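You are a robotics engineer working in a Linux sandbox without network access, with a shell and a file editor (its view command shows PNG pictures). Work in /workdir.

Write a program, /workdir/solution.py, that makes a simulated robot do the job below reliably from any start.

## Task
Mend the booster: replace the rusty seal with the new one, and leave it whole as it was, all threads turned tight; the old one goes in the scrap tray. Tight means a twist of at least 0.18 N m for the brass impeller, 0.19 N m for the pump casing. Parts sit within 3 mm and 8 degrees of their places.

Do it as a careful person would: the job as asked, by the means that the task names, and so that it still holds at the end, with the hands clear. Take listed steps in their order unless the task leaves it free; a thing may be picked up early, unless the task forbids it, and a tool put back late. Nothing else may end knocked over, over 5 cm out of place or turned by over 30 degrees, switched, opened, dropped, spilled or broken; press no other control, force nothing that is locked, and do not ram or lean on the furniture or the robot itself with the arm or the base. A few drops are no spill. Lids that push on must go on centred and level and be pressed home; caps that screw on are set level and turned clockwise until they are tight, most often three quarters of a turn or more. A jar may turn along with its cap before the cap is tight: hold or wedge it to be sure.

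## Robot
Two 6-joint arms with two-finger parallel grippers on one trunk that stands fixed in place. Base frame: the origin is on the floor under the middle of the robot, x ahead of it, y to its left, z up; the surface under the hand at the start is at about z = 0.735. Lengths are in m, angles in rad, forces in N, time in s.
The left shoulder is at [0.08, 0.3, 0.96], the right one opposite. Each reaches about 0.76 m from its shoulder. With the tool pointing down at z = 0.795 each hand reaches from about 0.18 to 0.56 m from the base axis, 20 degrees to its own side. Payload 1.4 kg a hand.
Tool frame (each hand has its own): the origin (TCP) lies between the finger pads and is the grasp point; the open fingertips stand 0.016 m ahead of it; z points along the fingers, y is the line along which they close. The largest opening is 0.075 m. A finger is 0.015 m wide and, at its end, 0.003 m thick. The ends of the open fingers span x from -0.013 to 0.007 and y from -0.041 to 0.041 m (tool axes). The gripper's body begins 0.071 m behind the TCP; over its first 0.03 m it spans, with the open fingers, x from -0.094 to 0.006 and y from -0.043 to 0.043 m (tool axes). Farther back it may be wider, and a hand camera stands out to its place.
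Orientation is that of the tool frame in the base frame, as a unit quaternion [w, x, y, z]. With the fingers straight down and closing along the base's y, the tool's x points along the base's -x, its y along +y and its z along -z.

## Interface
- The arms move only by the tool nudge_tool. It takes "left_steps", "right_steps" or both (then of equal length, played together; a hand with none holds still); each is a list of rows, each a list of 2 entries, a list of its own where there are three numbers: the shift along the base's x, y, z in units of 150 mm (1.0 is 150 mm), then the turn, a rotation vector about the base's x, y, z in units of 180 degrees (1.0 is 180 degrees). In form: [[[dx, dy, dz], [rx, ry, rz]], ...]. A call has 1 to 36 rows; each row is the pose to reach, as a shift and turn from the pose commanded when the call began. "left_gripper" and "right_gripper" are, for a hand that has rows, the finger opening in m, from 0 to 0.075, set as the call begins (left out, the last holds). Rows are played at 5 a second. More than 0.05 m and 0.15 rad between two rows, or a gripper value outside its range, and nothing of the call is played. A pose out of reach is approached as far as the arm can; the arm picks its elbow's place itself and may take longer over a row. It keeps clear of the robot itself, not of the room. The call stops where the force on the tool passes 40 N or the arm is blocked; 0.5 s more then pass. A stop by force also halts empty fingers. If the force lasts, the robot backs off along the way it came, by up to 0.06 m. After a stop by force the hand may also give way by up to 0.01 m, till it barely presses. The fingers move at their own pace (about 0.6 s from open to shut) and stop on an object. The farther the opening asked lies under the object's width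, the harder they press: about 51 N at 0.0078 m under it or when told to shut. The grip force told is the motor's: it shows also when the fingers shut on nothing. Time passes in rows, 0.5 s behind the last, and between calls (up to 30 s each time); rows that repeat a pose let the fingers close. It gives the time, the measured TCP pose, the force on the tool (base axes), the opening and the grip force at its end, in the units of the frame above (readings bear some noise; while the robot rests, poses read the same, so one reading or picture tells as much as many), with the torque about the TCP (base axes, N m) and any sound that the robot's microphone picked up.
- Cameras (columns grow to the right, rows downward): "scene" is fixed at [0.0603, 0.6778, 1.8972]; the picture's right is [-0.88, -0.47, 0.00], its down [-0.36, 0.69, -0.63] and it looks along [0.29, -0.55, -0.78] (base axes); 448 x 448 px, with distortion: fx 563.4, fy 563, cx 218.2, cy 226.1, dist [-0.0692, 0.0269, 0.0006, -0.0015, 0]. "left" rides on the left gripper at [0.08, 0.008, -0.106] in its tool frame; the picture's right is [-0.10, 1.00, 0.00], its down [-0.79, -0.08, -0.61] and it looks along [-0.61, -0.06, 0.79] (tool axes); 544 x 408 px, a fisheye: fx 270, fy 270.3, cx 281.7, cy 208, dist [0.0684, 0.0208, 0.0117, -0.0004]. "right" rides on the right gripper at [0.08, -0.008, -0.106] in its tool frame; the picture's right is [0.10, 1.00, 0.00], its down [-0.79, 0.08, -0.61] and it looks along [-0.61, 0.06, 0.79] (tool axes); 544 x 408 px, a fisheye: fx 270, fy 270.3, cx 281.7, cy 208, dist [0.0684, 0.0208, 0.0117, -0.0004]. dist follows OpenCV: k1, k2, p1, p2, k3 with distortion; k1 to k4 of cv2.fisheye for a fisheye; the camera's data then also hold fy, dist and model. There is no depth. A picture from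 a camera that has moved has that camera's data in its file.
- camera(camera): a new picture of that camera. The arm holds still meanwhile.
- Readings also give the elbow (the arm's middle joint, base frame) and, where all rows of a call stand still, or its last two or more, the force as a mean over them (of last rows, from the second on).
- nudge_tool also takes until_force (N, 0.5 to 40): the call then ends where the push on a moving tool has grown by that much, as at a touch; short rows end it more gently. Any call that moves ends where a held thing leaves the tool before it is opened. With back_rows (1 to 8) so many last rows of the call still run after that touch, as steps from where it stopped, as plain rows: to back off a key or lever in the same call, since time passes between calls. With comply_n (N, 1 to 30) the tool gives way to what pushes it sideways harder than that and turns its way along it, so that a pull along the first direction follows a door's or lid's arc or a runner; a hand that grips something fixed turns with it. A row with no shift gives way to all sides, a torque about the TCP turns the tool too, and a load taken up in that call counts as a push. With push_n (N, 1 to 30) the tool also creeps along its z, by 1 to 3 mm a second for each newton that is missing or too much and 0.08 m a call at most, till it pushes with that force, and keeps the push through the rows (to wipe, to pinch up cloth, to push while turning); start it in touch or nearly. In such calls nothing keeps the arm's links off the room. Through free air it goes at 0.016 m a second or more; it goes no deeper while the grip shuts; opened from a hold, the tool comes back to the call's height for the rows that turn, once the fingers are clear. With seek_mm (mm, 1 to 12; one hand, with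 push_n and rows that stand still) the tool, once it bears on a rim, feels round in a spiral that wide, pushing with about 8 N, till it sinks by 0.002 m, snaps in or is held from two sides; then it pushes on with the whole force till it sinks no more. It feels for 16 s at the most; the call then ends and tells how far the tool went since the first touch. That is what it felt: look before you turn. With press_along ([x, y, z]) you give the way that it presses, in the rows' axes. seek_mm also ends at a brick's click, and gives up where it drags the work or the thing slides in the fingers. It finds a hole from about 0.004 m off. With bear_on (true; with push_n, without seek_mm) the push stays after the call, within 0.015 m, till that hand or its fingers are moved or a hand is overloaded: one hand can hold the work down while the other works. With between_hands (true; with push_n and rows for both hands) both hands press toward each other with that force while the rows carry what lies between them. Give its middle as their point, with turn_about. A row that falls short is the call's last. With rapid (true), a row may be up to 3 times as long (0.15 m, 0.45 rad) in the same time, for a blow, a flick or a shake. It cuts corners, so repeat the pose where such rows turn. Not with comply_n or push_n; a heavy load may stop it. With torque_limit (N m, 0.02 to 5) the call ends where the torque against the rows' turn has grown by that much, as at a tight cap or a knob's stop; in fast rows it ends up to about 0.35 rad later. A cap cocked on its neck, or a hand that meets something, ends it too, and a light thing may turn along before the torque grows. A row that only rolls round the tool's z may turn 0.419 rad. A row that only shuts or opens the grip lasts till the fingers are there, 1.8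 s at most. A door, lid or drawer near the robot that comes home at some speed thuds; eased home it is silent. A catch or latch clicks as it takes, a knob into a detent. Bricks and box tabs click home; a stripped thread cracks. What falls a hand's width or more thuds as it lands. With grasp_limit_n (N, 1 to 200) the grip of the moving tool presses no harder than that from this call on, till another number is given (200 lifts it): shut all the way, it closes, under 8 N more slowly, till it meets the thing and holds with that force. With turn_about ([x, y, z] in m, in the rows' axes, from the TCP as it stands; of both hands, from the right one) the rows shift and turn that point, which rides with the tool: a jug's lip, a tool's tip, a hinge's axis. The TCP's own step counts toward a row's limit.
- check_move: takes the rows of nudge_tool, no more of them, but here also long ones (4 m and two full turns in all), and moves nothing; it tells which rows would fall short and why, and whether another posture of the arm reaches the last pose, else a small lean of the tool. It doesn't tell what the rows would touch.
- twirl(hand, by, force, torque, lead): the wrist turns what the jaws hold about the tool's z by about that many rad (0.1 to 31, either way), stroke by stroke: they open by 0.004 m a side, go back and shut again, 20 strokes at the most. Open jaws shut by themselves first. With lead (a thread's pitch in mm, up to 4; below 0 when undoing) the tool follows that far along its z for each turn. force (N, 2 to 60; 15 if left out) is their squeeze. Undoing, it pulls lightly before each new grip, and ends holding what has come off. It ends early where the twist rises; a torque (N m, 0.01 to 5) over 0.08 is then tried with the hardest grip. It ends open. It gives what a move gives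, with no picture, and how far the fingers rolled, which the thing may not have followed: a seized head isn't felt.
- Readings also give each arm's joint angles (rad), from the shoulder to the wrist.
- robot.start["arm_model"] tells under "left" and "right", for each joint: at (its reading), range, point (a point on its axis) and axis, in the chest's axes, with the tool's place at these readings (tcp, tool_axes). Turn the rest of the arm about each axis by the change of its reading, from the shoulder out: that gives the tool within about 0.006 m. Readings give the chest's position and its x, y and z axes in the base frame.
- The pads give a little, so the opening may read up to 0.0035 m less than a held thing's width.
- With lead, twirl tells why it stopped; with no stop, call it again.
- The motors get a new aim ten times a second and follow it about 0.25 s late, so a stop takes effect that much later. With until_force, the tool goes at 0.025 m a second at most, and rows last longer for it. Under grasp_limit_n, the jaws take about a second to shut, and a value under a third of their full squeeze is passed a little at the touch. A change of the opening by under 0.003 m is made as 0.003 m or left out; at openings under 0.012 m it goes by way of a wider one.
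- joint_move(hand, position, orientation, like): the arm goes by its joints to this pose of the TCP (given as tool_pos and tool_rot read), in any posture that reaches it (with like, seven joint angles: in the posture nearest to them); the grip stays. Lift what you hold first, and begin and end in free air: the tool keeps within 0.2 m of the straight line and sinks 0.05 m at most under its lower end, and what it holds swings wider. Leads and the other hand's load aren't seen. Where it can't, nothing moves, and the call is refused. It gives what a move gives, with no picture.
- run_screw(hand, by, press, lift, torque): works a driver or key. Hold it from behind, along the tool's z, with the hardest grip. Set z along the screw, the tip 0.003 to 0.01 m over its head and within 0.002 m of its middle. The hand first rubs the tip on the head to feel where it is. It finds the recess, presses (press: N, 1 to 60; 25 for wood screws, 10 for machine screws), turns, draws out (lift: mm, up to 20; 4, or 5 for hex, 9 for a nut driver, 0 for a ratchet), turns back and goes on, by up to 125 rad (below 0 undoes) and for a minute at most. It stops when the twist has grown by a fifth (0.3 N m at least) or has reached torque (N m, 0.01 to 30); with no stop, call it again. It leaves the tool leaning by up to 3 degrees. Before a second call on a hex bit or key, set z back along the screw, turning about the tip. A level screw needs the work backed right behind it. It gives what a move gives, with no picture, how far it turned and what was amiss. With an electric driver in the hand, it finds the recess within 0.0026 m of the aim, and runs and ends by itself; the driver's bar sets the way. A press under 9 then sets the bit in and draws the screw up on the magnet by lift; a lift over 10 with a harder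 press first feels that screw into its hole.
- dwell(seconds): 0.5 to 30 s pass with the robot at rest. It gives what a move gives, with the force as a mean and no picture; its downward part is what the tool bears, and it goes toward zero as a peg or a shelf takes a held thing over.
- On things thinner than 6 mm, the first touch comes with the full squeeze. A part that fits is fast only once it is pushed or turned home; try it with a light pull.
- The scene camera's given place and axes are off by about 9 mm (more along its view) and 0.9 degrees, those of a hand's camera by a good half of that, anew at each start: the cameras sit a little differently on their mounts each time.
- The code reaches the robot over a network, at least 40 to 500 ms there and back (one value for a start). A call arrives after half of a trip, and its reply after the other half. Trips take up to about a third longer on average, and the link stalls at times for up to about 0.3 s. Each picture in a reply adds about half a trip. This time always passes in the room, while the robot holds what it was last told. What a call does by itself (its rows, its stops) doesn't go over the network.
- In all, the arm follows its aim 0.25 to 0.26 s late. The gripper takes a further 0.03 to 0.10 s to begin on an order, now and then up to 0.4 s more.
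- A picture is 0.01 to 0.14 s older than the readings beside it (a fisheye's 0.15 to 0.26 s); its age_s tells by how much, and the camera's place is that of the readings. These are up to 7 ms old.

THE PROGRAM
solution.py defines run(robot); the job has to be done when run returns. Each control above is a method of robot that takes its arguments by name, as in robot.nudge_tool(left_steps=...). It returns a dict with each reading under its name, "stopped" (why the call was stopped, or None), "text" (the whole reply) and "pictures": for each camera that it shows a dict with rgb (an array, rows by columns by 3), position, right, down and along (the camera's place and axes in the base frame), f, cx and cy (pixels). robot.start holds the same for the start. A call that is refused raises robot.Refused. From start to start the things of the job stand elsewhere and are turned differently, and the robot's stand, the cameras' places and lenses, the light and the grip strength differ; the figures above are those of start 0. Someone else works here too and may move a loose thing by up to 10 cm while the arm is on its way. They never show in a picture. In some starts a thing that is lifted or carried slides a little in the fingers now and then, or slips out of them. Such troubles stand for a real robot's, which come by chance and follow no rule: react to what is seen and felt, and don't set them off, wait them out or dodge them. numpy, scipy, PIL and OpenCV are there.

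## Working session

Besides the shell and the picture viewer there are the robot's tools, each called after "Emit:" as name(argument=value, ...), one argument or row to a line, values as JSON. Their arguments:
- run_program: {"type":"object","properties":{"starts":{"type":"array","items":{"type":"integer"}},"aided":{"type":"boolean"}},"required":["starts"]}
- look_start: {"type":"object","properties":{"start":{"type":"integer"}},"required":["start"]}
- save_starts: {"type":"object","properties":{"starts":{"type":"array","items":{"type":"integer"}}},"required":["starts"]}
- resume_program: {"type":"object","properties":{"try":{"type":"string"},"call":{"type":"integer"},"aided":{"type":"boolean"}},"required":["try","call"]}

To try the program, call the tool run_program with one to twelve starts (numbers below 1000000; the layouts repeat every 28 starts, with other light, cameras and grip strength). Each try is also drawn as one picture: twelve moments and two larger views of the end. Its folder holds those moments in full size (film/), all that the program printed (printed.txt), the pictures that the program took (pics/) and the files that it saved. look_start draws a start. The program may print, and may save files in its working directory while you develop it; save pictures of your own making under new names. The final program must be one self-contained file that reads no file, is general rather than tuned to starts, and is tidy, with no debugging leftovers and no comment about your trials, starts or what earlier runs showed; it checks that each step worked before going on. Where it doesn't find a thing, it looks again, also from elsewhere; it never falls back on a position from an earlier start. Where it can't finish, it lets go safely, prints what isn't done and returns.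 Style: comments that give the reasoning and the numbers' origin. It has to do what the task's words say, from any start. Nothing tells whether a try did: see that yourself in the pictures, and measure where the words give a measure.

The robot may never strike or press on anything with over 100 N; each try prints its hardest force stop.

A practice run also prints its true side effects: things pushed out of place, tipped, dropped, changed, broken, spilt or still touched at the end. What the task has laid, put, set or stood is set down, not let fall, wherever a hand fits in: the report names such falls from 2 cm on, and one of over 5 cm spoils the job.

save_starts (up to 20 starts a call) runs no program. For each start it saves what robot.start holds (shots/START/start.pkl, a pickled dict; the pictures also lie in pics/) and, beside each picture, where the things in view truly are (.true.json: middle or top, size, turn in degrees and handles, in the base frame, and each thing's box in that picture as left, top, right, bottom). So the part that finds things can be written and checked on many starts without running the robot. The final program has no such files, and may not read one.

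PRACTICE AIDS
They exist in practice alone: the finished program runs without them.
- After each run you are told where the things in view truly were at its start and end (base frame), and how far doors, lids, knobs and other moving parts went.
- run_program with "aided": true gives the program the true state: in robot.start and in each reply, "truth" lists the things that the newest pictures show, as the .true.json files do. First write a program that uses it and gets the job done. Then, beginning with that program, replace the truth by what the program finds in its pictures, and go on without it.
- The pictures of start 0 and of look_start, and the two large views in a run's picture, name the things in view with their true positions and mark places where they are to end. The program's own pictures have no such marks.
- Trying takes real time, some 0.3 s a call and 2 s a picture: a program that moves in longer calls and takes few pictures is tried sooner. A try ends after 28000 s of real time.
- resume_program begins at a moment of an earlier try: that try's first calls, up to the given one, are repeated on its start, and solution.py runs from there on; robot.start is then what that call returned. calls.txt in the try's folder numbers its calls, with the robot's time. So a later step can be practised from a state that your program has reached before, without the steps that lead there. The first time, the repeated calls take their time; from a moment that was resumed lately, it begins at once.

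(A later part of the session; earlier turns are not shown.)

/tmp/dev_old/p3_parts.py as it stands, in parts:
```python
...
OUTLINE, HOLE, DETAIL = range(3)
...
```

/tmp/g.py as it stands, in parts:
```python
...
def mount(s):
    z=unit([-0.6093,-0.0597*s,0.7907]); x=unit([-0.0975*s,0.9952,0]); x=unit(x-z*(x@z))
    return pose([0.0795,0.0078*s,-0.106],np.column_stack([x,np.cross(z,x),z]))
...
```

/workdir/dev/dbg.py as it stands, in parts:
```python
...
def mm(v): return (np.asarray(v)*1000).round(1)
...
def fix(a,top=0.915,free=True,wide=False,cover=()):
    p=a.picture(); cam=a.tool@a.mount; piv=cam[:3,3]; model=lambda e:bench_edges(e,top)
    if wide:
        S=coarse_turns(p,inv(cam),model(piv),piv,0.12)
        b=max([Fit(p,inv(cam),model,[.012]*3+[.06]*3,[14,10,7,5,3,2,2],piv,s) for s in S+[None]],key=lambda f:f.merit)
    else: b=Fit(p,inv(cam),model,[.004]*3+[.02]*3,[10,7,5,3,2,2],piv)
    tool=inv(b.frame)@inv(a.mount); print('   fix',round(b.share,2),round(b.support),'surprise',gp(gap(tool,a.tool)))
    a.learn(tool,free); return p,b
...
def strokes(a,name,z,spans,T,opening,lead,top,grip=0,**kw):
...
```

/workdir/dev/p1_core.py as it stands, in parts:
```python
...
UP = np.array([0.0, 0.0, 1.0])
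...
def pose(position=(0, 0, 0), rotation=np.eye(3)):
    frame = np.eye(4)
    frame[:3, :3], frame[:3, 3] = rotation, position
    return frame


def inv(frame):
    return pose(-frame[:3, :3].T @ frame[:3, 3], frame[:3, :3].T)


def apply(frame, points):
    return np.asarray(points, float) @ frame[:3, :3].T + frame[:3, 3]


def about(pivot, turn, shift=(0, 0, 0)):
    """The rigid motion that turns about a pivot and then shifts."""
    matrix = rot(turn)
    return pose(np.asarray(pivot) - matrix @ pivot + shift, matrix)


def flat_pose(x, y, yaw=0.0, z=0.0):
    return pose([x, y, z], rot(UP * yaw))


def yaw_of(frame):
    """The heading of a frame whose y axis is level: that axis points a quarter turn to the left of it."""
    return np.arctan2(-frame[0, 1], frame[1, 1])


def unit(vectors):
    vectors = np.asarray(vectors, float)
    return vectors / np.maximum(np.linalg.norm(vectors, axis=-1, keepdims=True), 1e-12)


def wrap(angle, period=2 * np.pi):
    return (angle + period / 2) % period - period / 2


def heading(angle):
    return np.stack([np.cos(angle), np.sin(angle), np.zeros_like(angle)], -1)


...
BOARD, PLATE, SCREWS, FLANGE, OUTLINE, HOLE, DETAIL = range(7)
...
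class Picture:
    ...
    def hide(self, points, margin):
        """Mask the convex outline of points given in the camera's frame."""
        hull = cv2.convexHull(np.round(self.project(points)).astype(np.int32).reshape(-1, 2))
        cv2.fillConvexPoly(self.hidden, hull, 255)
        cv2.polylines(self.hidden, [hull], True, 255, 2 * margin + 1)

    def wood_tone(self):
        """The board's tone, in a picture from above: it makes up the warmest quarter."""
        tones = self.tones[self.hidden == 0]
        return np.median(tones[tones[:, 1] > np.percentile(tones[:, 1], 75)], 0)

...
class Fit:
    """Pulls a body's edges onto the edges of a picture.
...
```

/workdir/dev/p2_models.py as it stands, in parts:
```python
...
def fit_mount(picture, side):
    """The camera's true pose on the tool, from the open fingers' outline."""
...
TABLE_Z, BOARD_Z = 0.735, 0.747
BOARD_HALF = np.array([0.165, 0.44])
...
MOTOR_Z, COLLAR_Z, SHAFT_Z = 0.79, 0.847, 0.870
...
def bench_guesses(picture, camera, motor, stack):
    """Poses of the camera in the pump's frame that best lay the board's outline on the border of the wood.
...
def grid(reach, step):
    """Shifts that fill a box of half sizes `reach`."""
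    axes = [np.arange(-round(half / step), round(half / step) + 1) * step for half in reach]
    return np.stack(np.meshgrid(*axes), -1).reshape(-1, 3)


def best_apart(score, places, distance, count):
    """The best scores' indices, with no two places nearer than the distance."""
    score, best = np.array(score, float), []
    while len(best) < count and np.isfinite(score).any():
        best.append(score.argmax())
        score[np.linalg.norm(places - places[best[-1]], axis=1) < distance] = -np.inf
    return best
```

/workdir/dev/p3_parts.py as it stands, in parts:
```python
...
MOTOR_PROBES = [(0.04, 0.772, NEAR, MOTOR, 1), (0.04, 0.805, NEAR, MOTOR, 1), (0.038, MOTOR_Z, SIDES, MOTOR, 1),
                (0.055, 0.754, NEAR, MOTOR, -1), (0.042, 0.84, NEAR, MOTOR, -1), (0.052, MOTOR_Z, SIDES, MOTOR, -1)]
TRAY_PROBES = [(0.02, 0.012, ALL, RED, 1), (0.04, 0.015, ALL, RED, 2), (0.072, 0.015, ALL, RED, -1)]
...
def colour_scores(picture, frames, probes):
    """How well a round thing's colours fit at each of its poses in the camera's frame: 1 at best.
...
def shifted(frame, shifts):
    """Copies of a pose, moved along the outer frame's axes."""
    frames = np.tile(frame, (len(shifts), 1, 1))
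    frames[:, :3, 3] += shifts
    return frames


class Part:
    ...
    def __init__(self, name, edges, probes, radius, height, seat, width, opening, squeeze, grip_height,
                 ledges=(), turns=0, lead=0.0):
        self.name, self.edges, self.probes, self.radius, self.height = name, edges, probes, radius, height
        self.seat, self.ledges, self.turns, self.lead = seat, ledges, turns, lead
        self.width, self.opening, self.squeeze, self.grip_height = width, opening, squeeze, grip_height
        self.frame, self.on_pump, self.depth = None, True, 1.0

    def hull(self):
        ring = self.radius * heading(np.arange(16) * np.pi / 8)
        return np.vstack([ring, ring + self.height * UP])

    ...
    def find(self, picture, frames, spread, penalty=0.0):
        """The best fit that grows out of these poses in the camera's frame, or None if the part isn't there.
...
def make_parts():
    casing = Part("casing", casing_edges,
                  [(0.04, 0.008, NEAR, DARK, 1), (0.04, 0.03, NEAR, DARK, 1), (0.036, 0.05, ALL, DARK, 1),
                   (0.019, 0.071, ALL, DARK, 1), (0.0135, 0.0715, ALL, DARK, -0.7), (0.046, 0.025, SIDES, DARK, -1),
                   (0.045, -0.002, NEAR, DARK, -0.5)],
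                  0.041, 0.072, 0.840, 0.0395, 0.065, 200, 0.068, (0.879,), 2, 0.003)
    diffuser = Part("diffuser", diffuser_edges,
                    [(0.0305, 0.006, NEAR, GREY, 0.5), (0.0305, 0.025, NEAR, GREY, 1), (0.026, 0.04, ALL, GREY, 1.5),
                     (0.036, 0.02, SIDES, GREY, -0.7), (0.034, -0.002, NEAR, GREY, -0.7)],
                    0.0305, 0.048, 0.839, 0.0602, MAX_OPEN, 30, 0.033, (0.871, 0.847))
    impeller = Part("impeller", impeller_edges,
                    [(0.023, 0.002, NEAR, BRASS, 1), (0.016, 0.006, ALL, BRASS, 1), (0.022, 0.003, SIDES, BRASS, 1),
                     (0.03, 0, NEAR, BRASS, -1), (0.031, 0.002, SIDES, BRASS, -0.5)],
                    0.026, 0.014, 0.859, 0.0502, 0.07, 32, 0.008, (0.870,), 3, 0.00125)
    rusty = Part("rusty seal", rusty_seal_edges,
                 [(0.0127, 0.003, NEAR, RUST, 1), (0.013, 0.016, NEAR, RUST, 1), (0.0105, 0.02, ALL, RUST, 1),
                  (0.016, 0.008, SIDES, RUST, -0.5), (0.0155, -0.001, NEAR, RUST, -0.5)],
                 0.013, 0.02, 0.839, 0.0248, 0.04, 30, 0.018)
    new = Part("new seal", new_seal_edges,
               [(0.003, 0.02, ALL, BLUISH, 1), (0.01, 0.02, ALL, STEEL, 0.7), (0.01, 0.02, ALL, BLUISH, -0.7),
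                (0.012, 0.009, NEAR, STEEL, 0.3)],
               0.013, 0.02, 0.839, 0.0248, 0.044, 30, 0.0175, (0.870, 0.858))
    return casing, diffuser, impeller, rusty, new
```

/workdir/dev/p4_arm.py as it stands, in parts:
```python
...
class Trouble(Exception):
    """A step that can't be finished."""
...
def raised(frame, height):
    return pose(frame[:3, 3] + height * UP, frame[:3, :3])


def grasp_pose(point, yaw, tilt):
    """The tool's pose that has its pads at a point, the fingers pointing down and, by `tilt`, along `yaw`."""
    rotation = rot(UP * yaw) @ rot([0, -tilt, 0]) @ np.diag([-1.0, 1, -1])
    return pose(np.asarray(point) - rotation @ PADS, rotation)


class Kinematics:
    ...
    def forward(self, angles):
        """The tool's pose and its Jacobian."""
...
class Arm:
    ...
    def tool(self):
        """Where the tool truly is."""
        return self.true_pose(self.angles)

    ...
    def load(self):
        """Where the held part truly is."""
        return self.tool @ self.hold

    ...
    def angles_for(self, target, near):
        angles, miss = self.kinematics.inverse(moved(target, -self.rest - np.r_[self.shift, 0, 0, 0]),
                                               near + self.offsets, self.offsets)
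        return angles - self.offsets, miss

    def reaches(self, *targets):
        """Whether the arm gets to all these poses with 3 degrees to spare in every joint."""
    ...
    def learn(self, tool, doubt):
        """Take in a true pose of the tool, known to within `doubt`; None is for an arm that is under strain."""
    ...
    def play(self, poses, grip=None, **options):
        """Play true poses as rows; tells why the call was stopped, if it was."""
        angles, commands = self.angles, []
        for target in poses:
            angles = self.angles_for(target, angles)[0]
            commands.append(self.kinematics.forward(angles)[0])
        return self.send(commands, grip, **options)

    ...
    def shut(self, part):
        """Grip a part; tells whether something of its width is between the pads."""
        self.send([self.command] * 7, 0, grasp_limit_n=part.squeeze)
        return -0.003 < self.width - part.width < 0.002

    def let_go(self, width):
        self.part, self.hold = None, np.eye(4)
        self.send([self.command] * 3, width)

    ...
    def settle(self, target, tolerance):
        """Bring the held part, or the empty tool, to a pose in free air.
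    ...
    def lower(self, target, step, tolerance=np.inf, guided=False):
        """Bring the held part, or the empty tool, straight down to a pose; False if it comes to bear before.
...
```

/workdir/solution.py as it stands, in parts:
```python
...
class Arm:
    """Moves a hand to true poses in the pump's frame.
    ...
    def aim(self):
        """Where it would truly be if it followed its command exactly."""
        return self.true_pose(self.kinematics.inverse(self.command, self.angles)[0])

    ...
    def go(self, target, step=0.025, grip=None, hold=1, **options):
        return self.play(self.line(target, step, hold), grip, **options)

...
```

```bash
cd /workdir; cat > dev/p5_job.py <<'E'
# ---------------------------------------------------------------- the job

STUD = (-0.07, 0.172, 0.006, 0.753)
TILTS = np.radians([27, 22, 32, 36, 16])
# Where to try next, in millimetres ahead of and beside the hand, when a part catches on its way down. The
# pictures tell the distance from the camera least well.
TAPS = [(0, 0), (0, 0), (1, 0), (-1, 0), (0, 0.9), (0, -0.9), (2, 0), (-2, 0), (1.2, 1.2), (-1.2, -1.2), (1.2, -1.2),
        (-1.2, 1.2), (0, 0), (0, 2), (0, -2), (3, 0), (-3, 0)]
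# The job asks for 0.19 N m. The reading holds up to 0.15 of friction; the loose pump turns along at 1.4.
TIGHT = 0.5


def hand_spheres(opening):
    """Balls (x, y, z, radius) in the tool's frame that cover the fingers, the gripper's body and the camera."""
    finger = np.array([[-0.002, 0.002, 0.010, 0.007], [0, 0.003, -0.014, 0.008], [-0.022, 0.002, -0.012, 0.007],
                       [0, 0.008, -0.044, 0.011], [-0.038, 0.004, -0.044, 0.011]]) + [0, opening / 2, 0, 0]
    half = np.vstack([finger, [[x, 0.04, -0.082, 0.02] for x in (-0.08, -0.045, -0.01)]])
    return np.vstack([half, half * [1, -1, 1, 1], [[0.08, 0, -0.106, 0.03], [0.04, 0, -0.11, 0.025]]])


def clearance(tool, opening, cylinders):
    """The gap between the hand and things that stand on the board, given as (x, y, radius, top)."""
    spheres, cylinders = hand_spheres(opening), np.array(cylinders)
    centres = apply(tool, spheres[:, :3])[:, None]
    aside = np.linalg.norm(centres[..., :2] - cylinders[:, :2], axis=-1) - cylinders[:, 2]
    above = centres[..., 2] - cylinders[:, 3]
    return (np.hypot(np.maximum(aside, 0), np.maximum(above, 0)) - spheres[:, 3:]).min()


def lean(frame):
    return np.arccos(min(frame[2, 2], 1))


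class Job:
    def __init__(self, robot):
        self.robot = robot
        self.arms = self.left, self.right = Arm(robot, "left"), Arm(robot, "right")
        self.parts = self.casing, self.diffuser, self.impeller, self.rusty, self.new = make_parts()
        self.new.on_pump = False
        self.pump, self.tray = np.eye(4), None
        self.active = self.worker = self.tilt = self.window = None

    # ------------------------------------------------------------ what stands where

    def stack(self):
        return [(part.radius, part.seat, part.seat + part.height + part.turns * part.lead)
                for part in self.parts if part.on_pump]

    def top(self):
        return max([SHAFT_Z] + [top for _, _, top in self.stack()])

    def on_axis(self, z):
        return apply(self.pump, z * UP)

    def obstacles(self, but=None):
        """All that stands on the board, as (x, y, radius, top)."""
        pump = [(0, 0, 0.046, COLLAR_Z), (0.06, 0, 0.016, 0.842)] + [(0, 0, r, top) for r, _, top in self.stack()]
        pump += [(0, 0, 0.007, SHAFT_Z)] + [(x, y, 0.039, 0.758) for x in (-0.03, 0.03) for y in (-0.034, 0.034)]
        things = [STUD] + [(*apply(self.pump, [x, y, 0])[:2], *size) for x, y, *size in pump]
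        if self.tray is not None:
            things.append((*self.tray[:2], 0.07, 0.771))
        return things + [(*part.frame[:2, 3], part.radius, BOARD_Z + part.height) for part in self.parts
                         if part is not but and part.frame is not None and not part.on_pump]

    def travel_height(self, arm):
        """The height of the pads at which the hand and its load pass over the pump."""
        hang = apply(arm.tool, PADS)[2] - apply(arm.load, arm.part.hull())[:, 2].min() if arm.part else 0
        return self.top() + max(hang + 0.012, 0.035)

    # ------------------------------------------------------------ looking

    def get_bearings(self, arm):
        """Find the bench from scratch, from a place where the hand is over everything."""
        arm.mount = fit_mount(arm.picture(), arm.side)
        for x, y, tilt in ((0.31, 0.2, 0.2), (0.36, 0.1, 0.3), (0.26, 0.26, 0.1)):
            view = grasp_pose([x, y * arm.side, 0.99], -0.35 * arm.side, tilt)
            arm.go(raised(arm.aim, view[2, 3] - arm.aim[2, 3]), view)
            arm.wood = arm.wood + arm.picture().wood_tone()
            picture, camera = arm.picture(), arm.tool @ arm.mount
            places = np.array([0.42, 0, 0]) + grid([0.24, 0.28, 0], 0.005)
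            scores = colour_scores(picture, inv(camera) @ shifted(np.eye(4), places), MOTOR_PROBES)
            place = places[scores >= 0.95 * scores.max()].mean(0) if scores.max() > 0.4 else None
            if place is None:
                continue
            camera = pose(-place) @ camera
            guesses = bench_guesses(picture, camera, unit(apply(inv(camera), MOTOR_Z * UP)), self.stack())
            fit = max((Fit(picture, inv(guess), partial(bench_edges, board=np.eye(4), stack=self.stack()),
                           [0.015] * 3 + [0.03] * 3, [14, 10, 7, 5, 3, 2, 2], guess[:3, 3]) for guess in guesses),
                      key=lambda fit: fit.merit)
            if fit.share(BOARD) > 0.6 and fit.share(PLATE) > 0.6:
                picture.frame = fit.frame
                arm.learn(inv(fit.frame) @ inv(arm.mount), fit.doubt)
                return picture
        raise Trouble(f"the {arm.name} hand's camera doesn't find the pump")

    def look(self, arm, strained=False):
        """Take a picture, and learn from it where the hand, its load and the pump truly are."""
        picture = arm.picture()
        if arm.part:
            self.see_load(arm, picture)
        board = inv(self.pump)
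        camera = board @ arm.tool @ arm.mount
        model = partial(bench_edges, board=board, stack=self.stack())
        # The pump stands loose on the board; from close by, its place there is measured along with the camera's.
        over = np.linalg.norm((board @ arm.tool)[:2, 3]) < 0.05
        spread = np.r_[[0.002] * 3, [0.01] * 3, [0.001, 0.001, 0.008] * int(over)]
        fit = Fit(picture, inv(camera), model, spread, [7, 5, 3, 2, 2], camera[:3, 3])
        if fit.share() < 0.75:
            wider = Fit(picture, inv(camera), model, 3 * spread, [16, 12, 8, 5, 3, 2, 2], camera[:3, 3])
            fit = wider if wider.share() > fit.share() + 0.1 else fit
        if over and fit.share(PLATE, SCREWS, FLANGE) < 0.4:
            raise Trouble("the pump isn't where it was")
        if over:
            self.pump = self.pump @ inv(flat_pose(*fit.x[6:]))
        picture.frame = fit.frame @ inv(self.pump)
        if fit.share() > 0.45:
            arm.learn(inv(picture.frame) @ inv(arm.mount), None if strained else fit.doubt[:6])
        picture.frame = inv(arm.tool @ arm.mount)
        self.fit = fit  # DEV
        return picture

    def see_load(self, arm, picture):
        """Measure how the part lies in the hand: it can slide between the pads, and swing about them."""
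        part = arm.part
        spread = [0.003, 0.0007, 0.003, 0.015, 0.05, 0.02]
        before = inv(arm.mount) @ arm.hold
        before[:3, 3] /= part.depth
        fit = part.fit(picture, before, spread)
        if not fit.sound or fit.quality < part.quality - 0.12:
            swings, slides = np.arange(-6, 7) * 0.12, grid([0.015, 0, 0.018], 0.0015)
            frames = np.concatenate([before @ shifted(about(UP * part.grip_height, [0, swing, 0]), slides)
                                     for swing in swings])
            other = part.find(picture, frames, spread, 0.3 * np.repeat(np.abs(swings), len(slides)))
            if other and other.quality > fit.quality + 0.03:
                fit = other
        if fit.sound:
            part.quality = fit.quality
            arm.hold = arm.mount @ pose(fit.frame[:3, 3] * part.depth, fit.frame[:3, :3])
        self.load_fit = fit  # DEV
        picture.hide(apply(inv(arm.mount) @ arm.hold, part.hull()), 3)

    def hide_pump(self, picture):
        ring = heading(np.arange(12) * np.pi / 6)
        for radius, bottom, top in [(0.046, 0.753, COLLAR_Z), *self.stack()]:
            picture.hide(apply(picture.frame @ self.pump, np.vstack([radius * ring + z * UP for z in (bottom, top)])), 2)

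    def see_standing(self, picture, part, anywhere=True):
        """Look for a part on the board: where it last was, then all over. Tells whether it was seen."""
        self.hide_pump(picture)
        spread = [0.003, 0.003, 0.0015, 0.006, 0.006, 0.01]

        def around(place):
            frames = shifted(flat_pose(*place[:2], 0 if part.frame is None else yaw_of(part.frame), BOARD_Z),
                             grid([0.009, 0.009, 0], 0.001))
            return part.find(picture, picture.frame @ frames, spread)

        fit = None if part.frame is None else around(part.frame[:3, 3])
        if anywhere and (fit is None or fit.share() < 0.5):
            places = BOARD_Z * UP + grid([*BOARD_HALF, 0], part.radius / 5)
            scores = colour_scores(picture, picture.frame @ shifted(np.eye(4), places), part.probes)
            fits = [fit] + [around(places[k]) for k in best_apart(scores, places, 0.02, 4) if scores[k] > 0.3]
            fit = max(filter(None, fits), key=lambda fit: fit.quality, default=None)
        if fit:
            seen = inv(picture.frame) @ fit.frame
            part.frame = flat_pose(*seen[:2, 3], 0, seen[2, 3])
            if part is self.casing:
                part.frame = self.see_hexagon(picture, part.frame)
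        self.part_fit = fit  # DEV
        return fit is not None

    def see_hexagon(self, picture, frame):
        """The casing's pose turned so that two flats of its hexagon face along y."""
        fit = max((self.casing.fit(picture, picture.frame @ frame @ flat_pose(0, 0, yaw), [0.001] * 3 + [0.005, 0.005, 0.1])
                   for yaw in np.arange(8) * np.pi / 24), key=lambda fit: fit.share(DETAIL))
        return flat_pose(*frame[:2, 3], yaw_of(inv(picture.frame) @ fit.frame), frame[2, 3])

    def see_on_pump(self, picture, part):
        """The part's pose if it is on the pump's axis, at its seat or above."""
        frames = picture.frame @ self.pump @ shifted(pose((part.seat + 0.015) * UP), grid([0.001, 0.001, 0.017], 0.001))
        fit = part.find(picture, frames, [0.0004, 0.0004, 0.003, 0.02, 0.02, 0.01])
        self.part_fit = fit  # DEV
        return fit and inv(picture.frame) @ fit.frame

    def see_tray(self, picture):
        places = BOARD_Z * UP + grid([*BOARD_HALF, 0], 0.004)
        scores = colour_scores(picture, picture.frame @ shifted(np.eye(4), places), TRAY_PROBES)
        if scores.max() > 0.75:
            self.tray = places[scores > scores.max() - 0.06].mean(0)
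        return scores.max() > 0.75

    def search(self, name, see, near=None, arms=None):
        """Look from more and more places until `see(picture)` succeeds."""
        arms = arms or self.arms
        views = [(arm, x, y * arm.side) for x, y in ((-0.07, 0.2), (-0.14, 0.1), (0.0, 0.3), (-0.02, 0.0))
                 for arm in arms]
        if near is not None:
            views.sort(key=lambda view: view[0].side * near[1] < 0)
        for arm, x, y in views:
            point = np.array([x, y, max(0.96, self.travel_height(arm))])
            for tilt in (0.1, 0.25, 0.4, 0.55):
                view = grasp_pose(point, arm.radial(point), tilt)
                if arm.reaches(view):
                    self.travel(arm, view)
                    if see(self.look(arm)):
                        return
                    break
        raise Trouble(f"the {name} is nowhere to be seen")

    # ------------------------------------------------------------ planning and moving

    def park(self, arm):
        point = np.array([0.34, 0.36 * arm.side, 0.98]) + arm.shift
        self.travel(arm, grasp_pose(point, 0, 0.2))

    def travel(self, arm, target, grip=None):
        """Up, across over everything, and down to a pose of the tool; one arm works at a time."""
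        if self.active not in (arm, None):
            self.park(self.active)
        self.active = arm
        start, high = arm.aim, self.travel_height(arm)
        if np.linalg.norm((target - start)[:2, 3]) < 0.02:
            return arm.go(target, grip=grip)
        # Friction and the load keep a rising hand up to 6 mm under its aim.
        rise = high + 0.005 - apply(start, PADS)[2]
        if rise > 0.003:
            arm.go(raised(start, rise), step=0.015)
        arm.go(raised(target, max(high + 0.005 - apply(target, PADS)[2], 0)), target, grip=grip)

    def turning_room(self, arm, tilt):
        """The headings between which the hand can turn about the pump's axis, up to 66 degrees each way."""
        radial, ends = arm.radial(self.on_axis(0)), []
        if not arm.reaches(*(grasp_pose(self.on_axis(z), radial, tilt) for z in (0.865, 0.975))):
            return radial, radial
        for way in (-1, 1):
            swing = 1.15
            while swing > 0 and not arm.reaches(*(grasp_pose(self.on_axis(z), radial + way * swing, tilt)
                                                  for z in (0.865, 0.93))):
                swing -= 0.05
            ends.append(radial + way * swing)
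        return tuple(ends)

    def choose_worker(self):
        """The arm nearer to the pump does the turning, at the tilt that gives it the longest strokes."""
        self.worker = min(self.arms, key=lambda arm: np.linalg.norm((arm.kinematics.points[0] + arm.shift)[:2]
                                                                    - self.pump[:2, 3]) + 0.02 * arm.side)
        rooms = {tilt: self.turning_room(self.worker, tilt) for tilt in TILTS}
        self.tilt = max(rooms, key=lambda tilt: round(np.ptp(rooms[tilt]), 1))
        self.window = rooms[self.tilt]
        if np.ptp(self.window) < 1.15:
            raise Trouble("the pump is out of reach")

    def serves_pump(self, arm, part, tilt):
        """Whether the arm can bring a part to the pump, or take it from there, with its hand at this tilt."""
        yaw = arm.radial(self.on_axis(0))
        heights = part.seat + part.grip_height, max([*part.ledges, SHAFT_Z]) + part.grip_height + 0.03
        return arm.reaches(*(grasp_pose(self.on_axis(z), yaw, tilt) for z in heights))

    def headings(self, arm, part, point, tilt, things, flats=None):
        """Headings for the hand at a part on the board, with their worth: room counts up to 25 mm."""
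        radial = arm.radial(point)
        yaws = radial + (np.arange(-7, 8) * 0.2 if flats is None
                         else wrap(flats - radial, np.pi / 3) + np.arange(-1, 2) * np.pi / 3)
        return [(min(clearance(grasp_pose(point, yaw, tilt), part.opening, things), 0.025) - 0.004 * abs(yaw - radial),
                 yaw) for yaw in yaws]

    def can_stoop(self, arm, part, point, yaw, tilt):
        high = self.top() + part.grip_height + 0.015
        return arm.reaches(*(grasp_pose([*point[:2], z], yaw, tilt) for z in (point[2] - 0.005, high)))

    def plan_pick(self, part):
        """The arm, heading and tilt for picking a part up; best are those that also get it to the pump."""
        point = part.frame[:3, 3] + part.grip_height * UP
        things, options = self.obstacles(but=part), []
        for arm in self.arms:
            for tilt in TILTS:
                worth = 0.015 * self.serves_pump(arm, part, tilt) + 0.003 * (arm is self.worker)
                worth -= 0.01 * abs(tilt - self.tilt) + 0.01 * max(-arm.side * point[1], 0) / 0.1
                options += [(room + worth, room, arm, yaw, tilt) for room, yaw in self.headings(
                    arm, part, point, tilt, things, yaw_of(part.frame) if part is self.casing else None)]
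        for _, room, arm, yaw, tilt in sorted(options, key=lambda option: -option[0]):
            if room > -0.004 and self.can_stoop(arm, part, point, yaw, tilt):
                return arm, yaw, tilt
        raise Trouble(f"no hand gets at the {part.name}")

    def plan_spot(self, arm, tilt):
        """A free place near the pump for the held part, which leaves room for the hands at the others."""
        part, things = arm.part, self.obstacles(but=arm.part)
        places = (BOARD_Z + part.grip_height) * UP + grid([0.1, 0.36, 0], 0.02)
        cylinders = np.array(things)
        gaps = (np.linalg.norm(places[:, None, :2] - cylinders[:, :2], axis=-1) - cylinders[:, 2]).min(1) - part.radius
        order = np.argsort(np.linalg.norm(places[:, :2] - self.pump[:2, 3], axis=1) - 0.3 * arm.side * places[:, 1])
        for wanted in (0.022, 0.012, 0.004):
            for point in places[order][(gaps[order] > 2 * wanted) & (arm.side * places[order, 1] > 0)]:
                worth, yaw = max(self.headings(arm, part, point, tilt, things))
                if (worth > wanted and self.leaves_room((*point[:2], part.radius, BOARD_Z + part.height), part, wanted)
                        and self.can_stoop(arm, part, point, yaw, tilt)):
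                    return point, yaw
        raise Trouble(f"there is no room on the board for the {part.name}")

    def leaves_room(self, cylinder, part, wanted):
        """Whether the new seal, which is fetched first, can still be got at once this stands on the board."""
        seal = self.new
        if seal is part or seal.on_pump or seal.frame is None:
            return True
        point = seal.frame[:3, 3] + seal.grip_height * UP
        arm = self.left if point[1] > 0 else self.right
        return clearance(grasp_pose(point, arm.radial(point), TILTS[0]), seal.opening, [cylinder]) > wanted

    # ------------------------------------------------------------ handling parts

    def grip(self, arm, part, place):
        """Shut the fingers on a part whose underside is at `place`."""
        if not arm.shut(part):
            return False
        arm.part, part.quality = part, np.inf
        arm.hold = inv(arm.tool) @ flat_pose(*place[:2], yaw_of(arm.tool), place[2])
        return True

    def pick(self, part):
        """Take a part up from the board. It is looked at last from just above, as it may be moved meanwhile."""
        for _ in range(8):
            if part.frame is None:
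                self.search(part.name, lambda picture: self.see_standing(picture, part))
            arm, yaw, tilt = self.plan_pick(part)
            planned = part.frame[:3, 3]
            high = self.travel_height(arm) - BOARD_Z - part.grip_height
            for height in (max(high, 0.06), part.height - part.grip_height + 0.025):
                self.travel(arm, grasp_pose(part.frame[:3, 3] + (part.grip_height + height) * UP, yaw, tilt), part.opening)
                if not self.see_standing(self.look(arm), part):
                    part.frame = None
                if part.frame is None or np.linalg.norm(part.frame[:3, 3] - planned) > 0.012:
                    break
                if part is self.casing:
                    yaw += wrap(yaw_of(part.frame) - yaw, np.pi / 3)
            else:
                place = part.frame[:3, 3]
                target = grasp_pose(place + part.grip_height * UP, yaw, tilt)
                arm.settle(raised(target, height), 0.0015)
                if arm.lower(target, 0.007) or arm.tool[2, 3] - target[2, 3] < 0.003:
                    if self.grip(arm, part, place):
                        part.frame = None
                        return arm
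                    arm.let_go(part.opening)
                arm.go(raised(target, height + 0.01), step=0.01)
        raise Trouble(f"the {part.name} can't be gripped")

    def put_down(self, arm, place, yaw):
        """Stand the held part on a level surface at `place`, let go and rise."""
        part, target = arm.part, flat_pose(*place[:2], yaw, place[2])
        self.travel(arm, raised(target, 0.03) @ inv(arm.hold))
        self.look(arm)
        # A part that is gripped low hangs above the fingertips, which touch first.
        tips = apply(target @ inv(arm.hold), PADS)[2] - 0.012
        arm.lower(raised(target, max(place[2] - tips, 0) - 0.002), 0.005)
        if arm.load[2, 3] - place[2] > 0.012:
            raise Trouble(f"something is in the way under the {part.name}")
        part.frame = flat_pose(*arm.load[:2, 3], yaw_of(arm.load), place[2])
        self.release(arm)

    def release(self, arm):
        part = arm.part
        arm.let_go(part.opening)
        arm.go(raised(arm.tool, part.height - part.grip_height + 0.035), step=0.01)

    def set_aside(self, arm):
        upright = inv(arm.hold)
        point, yaw = self.plan_spot(arm, np.arccos(-upright[2, 2]))
        self.put_down(arm, np.array([*point[:2], BOARD_Z]), yaw)

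    def scrap(self, arm):
        """Stand the held seal in the tray, which is looked at last from right above."""
        for _ in range(5):
            planned = self.tray
            yaws = arm.radial(planned) + np.array([0, 0.3, -0.3, 0.6, -0.6])
            target = next((pose_ for pose_ in (flat_pose(*planned[:2], yaw, 0.751) for yaw in yaws)
                           if arm.reaches(pose_ @ inv(arm.hold), raised(pose_, 0.13) @ inv(arm.hold))), None)
            if target is None:
                raise Trouble("the tray is out of reach")
            self.travel(arm, raised(target, 0.13) @ inv(arm.hold))
            if not self.see_tray(self.look(arm)):
                self.search("tray", self.see_tray, arms=[arm])
            elif np.linalg.norm(self.tray - planned) < 0.012:
                return self.put_down(arm, np.array([*self.tray[:2], 0.751]), yaw_of(target))
        raise Trouble("the tray doesn't stay in its place")

    # ------------------------------------------------------------ at the pump

    def hover(self, arm, part, yaw, tilt):
        """Look at the pump from just above the part that is on top."""
        self.travel(arm, grasp_pose(self.on_axis(self.top() + 0.03), yaw, tilt), part.opening)
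        return self.look(arm)

    def grip_on_pump(self, arm, part, z, yaw, tilt):
        """With the open hand about the part or just above it, grip it; its underside is at height z."""
        for _ in range(3):
            target = grasp_pose(self.on_axis(z + part.grip_height), yaw, tilt)
            if arm.tool[2, 3] - target[2, 3] > 0.008:
                arm.settle(raised(target, arm.tool[2, 3] - target[2, 3]), 0.0015)
                arm.lower(target, 0.008)
            arm.settle(target, 0.0013)
            if self.grip(arm, part, self.on_axis(z)):
                return
            arm.let_go(part.opening)
            arm.go(raised(target, 0.03), step=0.01)
            picture = self.look(arm)
            if part is self.casing:
                yaw += wrap(yaw_of(self.see_hexagon(picture, pose(self.on_axis(z)))) - yaw, np.pi / 3)
        raise Trouble(f"the {part.name} can't be gripped on the pump")

    def swing(self, arm, angle, lead, step=0.1, **options):
        """Turn the hand about the pump's axis, rising by `lead` a turn; gives the angle made and any stop."""
        start, before = arm.aim, yaw_of(arm.tool)
        count = int(abs(angle) / step) + 1
        stop = arm.play([about(self.on_axis(0), UP * share, UP * lead * share / (2 * np.pi)) @ start
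                         for share in np.arange(1, count + 1) * angle / count], **options)
        return wrap(yaw_of(arm.tool) - before), stop

    def regrip(self, arm, part, z, toward):
        """Open, swing back toward one end of the window, and grip again; the casing by two flats."""
        yaw, tilt = yaw_of(arm.tool), self.tilt
        arm.command = arm.read
        arm.let_go(part.opening)
        back = toward - yaw
        if part is self.casing:
            back = np.fix(back / (np.pi / 3) + 0.04 * np.sign(back)) * np.pi / 3
        arm.go(*(grasp_pose(self.on_axis(z + part.grip_height + 0.001), yaw + back * share, tilt)
                 for share in np.linspace(0, 1, int(abs(back) / 0.1) + 2)))
        self.look(arm)
        self.grip_on_pump(arm, part, z, yaw + back, tilt)

    def comes_free(self, arm):
        """Pull with a few newtons; a part that stays on its thread is let down again."""
        start = arm.tool
        arm.go(raised(start, 0.012), step=0.003)
        if arm.tool[2, 3] - start[2, 3] > 0.003:
            return True
        arm.go(start, step=0.006)
        return False

    def unscrew(self, part):
        arm, (first, last) = self.worker, self.window
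        # Views from across the window teach the joints' offsets, on which the strokes' roundness depends.
        for yaw in (last, (first + last) / 2, first) if part is self.casing else (first,):
            picture = self.hover(arm, part, yaw, self.tilt)
        seen = self.see_on_pump(picture, part)
        if seen is None:
            raise Trouble(f"the {part.name} isn't on the pump")
        if part is self.casing:
            yaw += (yaw_of(self.see_hexagon(picture, seen)) - yaw) % (np.pi / 3)
            self.hover(arm, part, yaw, self.tilt)
        self.grip_on_pump(arm, part, part.seat, yaw, self.tilt)
        turned = 0.0
        while turned < (part.turns + 2) * 2 * np.pi:
            made, stop = self.swing(arm, last - yaw_of(arm.tool), part.lead)
            if stop:
                raise Trouble(f"the {part.name} won't turn: {stop}")
            turned += made
            if turned > part.turns * 2 * np.pi - 1.0 and self.comes_free(arm):
                return arm
            self.regrip(arm, part, part.seat + part.lead * turned / (2 * np.pi), first)
        raise Trouble(f"the {part.name} doesn't come off its thread")

    def pull_off(self, part):
        """Grip a part that only sits on the pump."""
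        arm = self.right if part is self.rusty else self.worker
        tilt = next((tilt for tilt in (self.tilt, *TILTS) if self.serves_pump(arm, part, tilt)), None)
        if tilt is None:
            raise Trouble(f"the {part.name} is out of reach")
        yaw = arm.radial(self.on_axis(0))
        self.hover(arm, part, yaw, tilt)
        if self.see_on_pump(self.hover(arm, part, yaw, tilt), part) is None:
            raise Trouble(f"the {part.name} isn't on the pump")
        self.grip_on_pump(arm, part, part.seat, yaw, tilt)
        return arm

    def lift_out(self, arm):
        """Draw the held part up along the axis, turning the hand back to where the arm reaches highest."""
        part = arm.part
        part.on_pump = False
        start, back = arm.load, arm.radial(self.on_axis(0)) - yaw_of(arm.load)
        rise = self.top() + 0.015 - start[2, 3]
        arm.go(*(flat_pose(*self.on_axis(0)[:2], yaw_of(start) + back * max(2 * share - 1, 0), start[2, 3] + rise * share)
                 @ inv(arm.hold) for share in np.linspace(0.1, 1, 10)), step=0.004)
        self.look(arm)
        if arm.load[2, 3] < self.top() - 0.002:
            raise Trouble(f"the {part.name} hasn't come off")

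    def insert(self, arm):
        """Lower the held part along the pump's axis until it rests on its seat or on the start of its thread."""
        part, yaw = arm.part, arm.radial(self.on_axis(0))
        rest = part.seat + part.turns * part.lead

        def centred(z, tap=(0, 0)):
            return flat_pose(*self.on_axis(0)[:2], yaw, z) @ flat_pose(*np.multiply(tap, 0.001))

        self.travel(arm, centred(max(self.top(), part.ledges[0]) + 0.013) @ inv(arm.hold))
        self.look(arm)
        arm.settle(centred(max(self.top(), part.ledges[0]) + 0.011), 0.0007)
        for ledge in part.ledges:
            for tap in TAPS:
                arm.lower(centred(ledge + 0.006, tap), 0.003)
                self.look(arm)
                if arm.lower(centred(ledge - 0.004, tap), 0.002, 0.0006):
                    break
                self.look(arm, strained=True)
                if arm.load[2, 3] < ledge - 0.0025:
                    break
                self.learn_depth(arm, ledge)
                arm.go(centred(ledge + 0.014, tap) @ inv(arm.hold), step=0.005)
            else:
                raise Trouble(f"the {part.name} doesn't go on")
        arm.lower(centred(rest - 0.004), 0.003, guided=True)
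        self.look(arm, strained=True)
        return arm.load[2, 3] - rest

    def learn_depth(self, arm, ledge):
        """A part that bears on a ledge is at a known height, which tells its distance from the camera."""
        eye = (arm.tool @ arm.mount)[:3, 3]
        ratio = (ledge - eye[2]) / (arm.load[2, 3] - eye[2])
        if abs(arm.load[2, 3] - ledge) < 0.002 and lean(arm.load) < 0.06:
            arm.part.depth *= ratio
            arm.hold[:3, 3] = arm.mount[:3, 3] + ratio * (arm.hold - arm.mount)[:3, 3]

    def tighten(self, arm):
        """Turn on by single degrees until the twist is enough; False if the part just turns along."""
        start = yaw_of(arm.tool)
        for _ in range(30):
            lag = wrap(yaw_of(arm.tool) - yaw_of(arm.aim))
            if arm.twist > TIGHT and lag > 0.05:
                return True
            if yaw_of(arm.tool) < self.window[0] - 0.04 or (start - yaw_of(arm.tool) > 0.1 and lag < 0.03):
                break
            self.swing(arm, -0.022, 0, 0.011)
        return False

    def screw_on(self, arm):
        part, (last, first) = arm.part, self.window
        full, turned = part.turns * 2 * np.pi, 0.0
        for stroke in range(6 * part.turns + 8):
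            while (left := yaw_of(arm.tool) - last) > 0.06:
                # A stop comes a third of a second late, so the last 50 degrees are turned slowly.
                free = full - 0.9 - turned
                angle, step = (min(left, free), 0.07) if free > 0.1 else (min(left, 0.6), 0.02)
                made, stop = self.swing(arm, -angle, part.lead, step, torque_limit=0.3)
                turned -= made
                if stop or wrap(yaw_of(arm.tool) - yaw_of(arm.aim)) > 0.05:
                    before = yaw_of(arm.tool)
                    if self.tighten(arm):
                        arm.command = arm.read
                        return
                    turned += before - yaw_of(arm.tool)
            if not part.on_pump:
                if self.comes_free(arm):
                    arm.lower(raised(arm.load, -0.015), 0.003, guided=True)
                    self.swing(arm, first - yaw_of(arm.tool), 0)
                    turned = 0.0
                    continue
                part.on_pump = True
            self.regrip(arm, part, part.seat + part.lead * max(full - turned, 0) / (2 * np.pi), first)
        raise Trouble(f"the {part.name} doesn't get tight")

    # ------------------------------------------------------------ the steps

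    def take_off(self, part):
        arm = self.unscrew(part) if part.turns else self.pull_off(part)
        self.lift_out(arm)
        if part is self.rusty:
            self.scrap(arm)
        else:
            self.set_aside(arm)

    def put_on(self, part):
        arm = self.pick(part)
        if self.insert(arm) > 0.004:
            raise Trouble(f"the {part.name} doesn't go home")
        if part.turns:
            self.screw_on(arm)
        part.on_pump = True
        self.release(arm)
        seen = self.see_on_pump(self.look(arm), part)
        if seen is None or abs(seen[2, 3] - part.seat) > 0.0025:
            print(f"The {part.name} doesn't look seated.")

    def survey(self):
        for arm in self.arms:
            picture = self.get_bearings(arm)
            if arm is self.left:
                self.see_standing(picture, self.new)
            else:
                self.see_tray(picture)
            self.park(arm)
        if self.new.frame is None:
            self.search("new seal", lambda picture: self.see_standing(picture, self.new))
        if self.tray is None:
            self.search("tray", self.see_tray)
        self.choose_worker()

    def mend(self):
        self.survey()
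        for part in (self.casing, self.diffuser, self.impeller, self.rusty):
            self.take_off(part)
        for part in (self.new, self.impeller, self.diffuser, self.casing):
            self.put_on(part)
        self.park(self.active)


def run(robot):
    job = Job(robot)
    try:
        job.mend()
    except Trouble as trouble:
        print("Not done:", trouble)
E
python3 - <<'E'
s=open('/workdir/dev/p5_job.py').read()
s=s.replace('''        if self.active not in (arm, None):
            self.park(self.active)
        self.active = arm
''','''        if self.active not in (arm, None):
            self.park(self.active)
        self.active = arm
''').replace('''        self.travel(arm, grasp_pose(point, 0, 0.2))
''','''        self.active = arm
        self.travel(arm, grasp_pose(point, 0, 0.2))
        self.active = None
''')
open('/workdir/dev/p5_job.py','w').write(s)
s=open('/workdir/dev/p3_parts.py').read()
s=s.replace("self.frame, self.on_pump, self.depth = None, True, 1.0","self.frame, self.on_pump, self.depth, self.quality = None, True, 1.0, np.inf")
open('/workdir/dev/p3_parts.py','w').write(s)
E
cat > /tmp/s.py <<'E'
exec(open('/workdir/dev/env.py').read())
class R: start=start(0)
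a=Arm(R,'left')
for r,z,t in[(.58,.87,36),(.58,.92,36),(.48,.91,27),(.48,.98,27),(.3,.76,27),(.24,.76,27),(.2,.76,16),(.54,.76,27),(.6,.76,36)]:
    T=grasp_pose([.06+r,.3,z],0,np.radians(t)); q,m=a.angles_for(T,np.r_[0,.8,1.4,.6,np.pi/2,0]); print(r,z,t,q,m,np.linalg.svd(a.kinematics.forward(q)[1])[1][-1],a.reaches(T))
E
python3 /tmp/s.py
```

```text
0.58 0.87 36 [0.0001 0.8557 1.1076 0.55   1.5709 0.    ] 3.1827301659330386e-06 0.08518667042915545 True
0.58 0.92 36 [0.0001 0.8399 0.9369 0.7364 1.5709 0.    ] 3.5678193751602855e-07 0.06928654341512858 True
0.48 0.91 27 [0.0001 0.5397 1.4185 0.7122 1.5709 0.0001] 2.4354790921590556e-06 0.11229174657833108 True
0.48 0.98 27 [0.0001 0.5371 1.144  0.9892 1.5709 0.0001] 4.1921222136727927e-07 0.08869546431661032 True
0.3 0.76 27 [ 0.0002  0.2774  2.5499 -0.1569  1.5709  0.0001] 9.815948224955049e-08 0.14469447720484818 True
0.24 0.76 27 [ 0.0002  0.1041  2.7924 -0.2261  1.5709  0.0002] 1.2301686444246209e-06 0.10520560768260813 True
0.2 0.76 16 [0.0002 0.0706 2.7533 0.0384 1.5709 0.0002] 3.546403967915378e-06 0.1124586801391154 True
0.54 0.76 27 [0.0001 0.9711 1.2889 0.4103 1.5709 0.0001] 2.628155910809645e-07 0.1013336294355744 True
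0.6 0.76 36 [0.0001 1.0984 1.0999 0.3149 1.5709 0.    ] 3.4349603180361933e-06 0.08481694074361235 True
```

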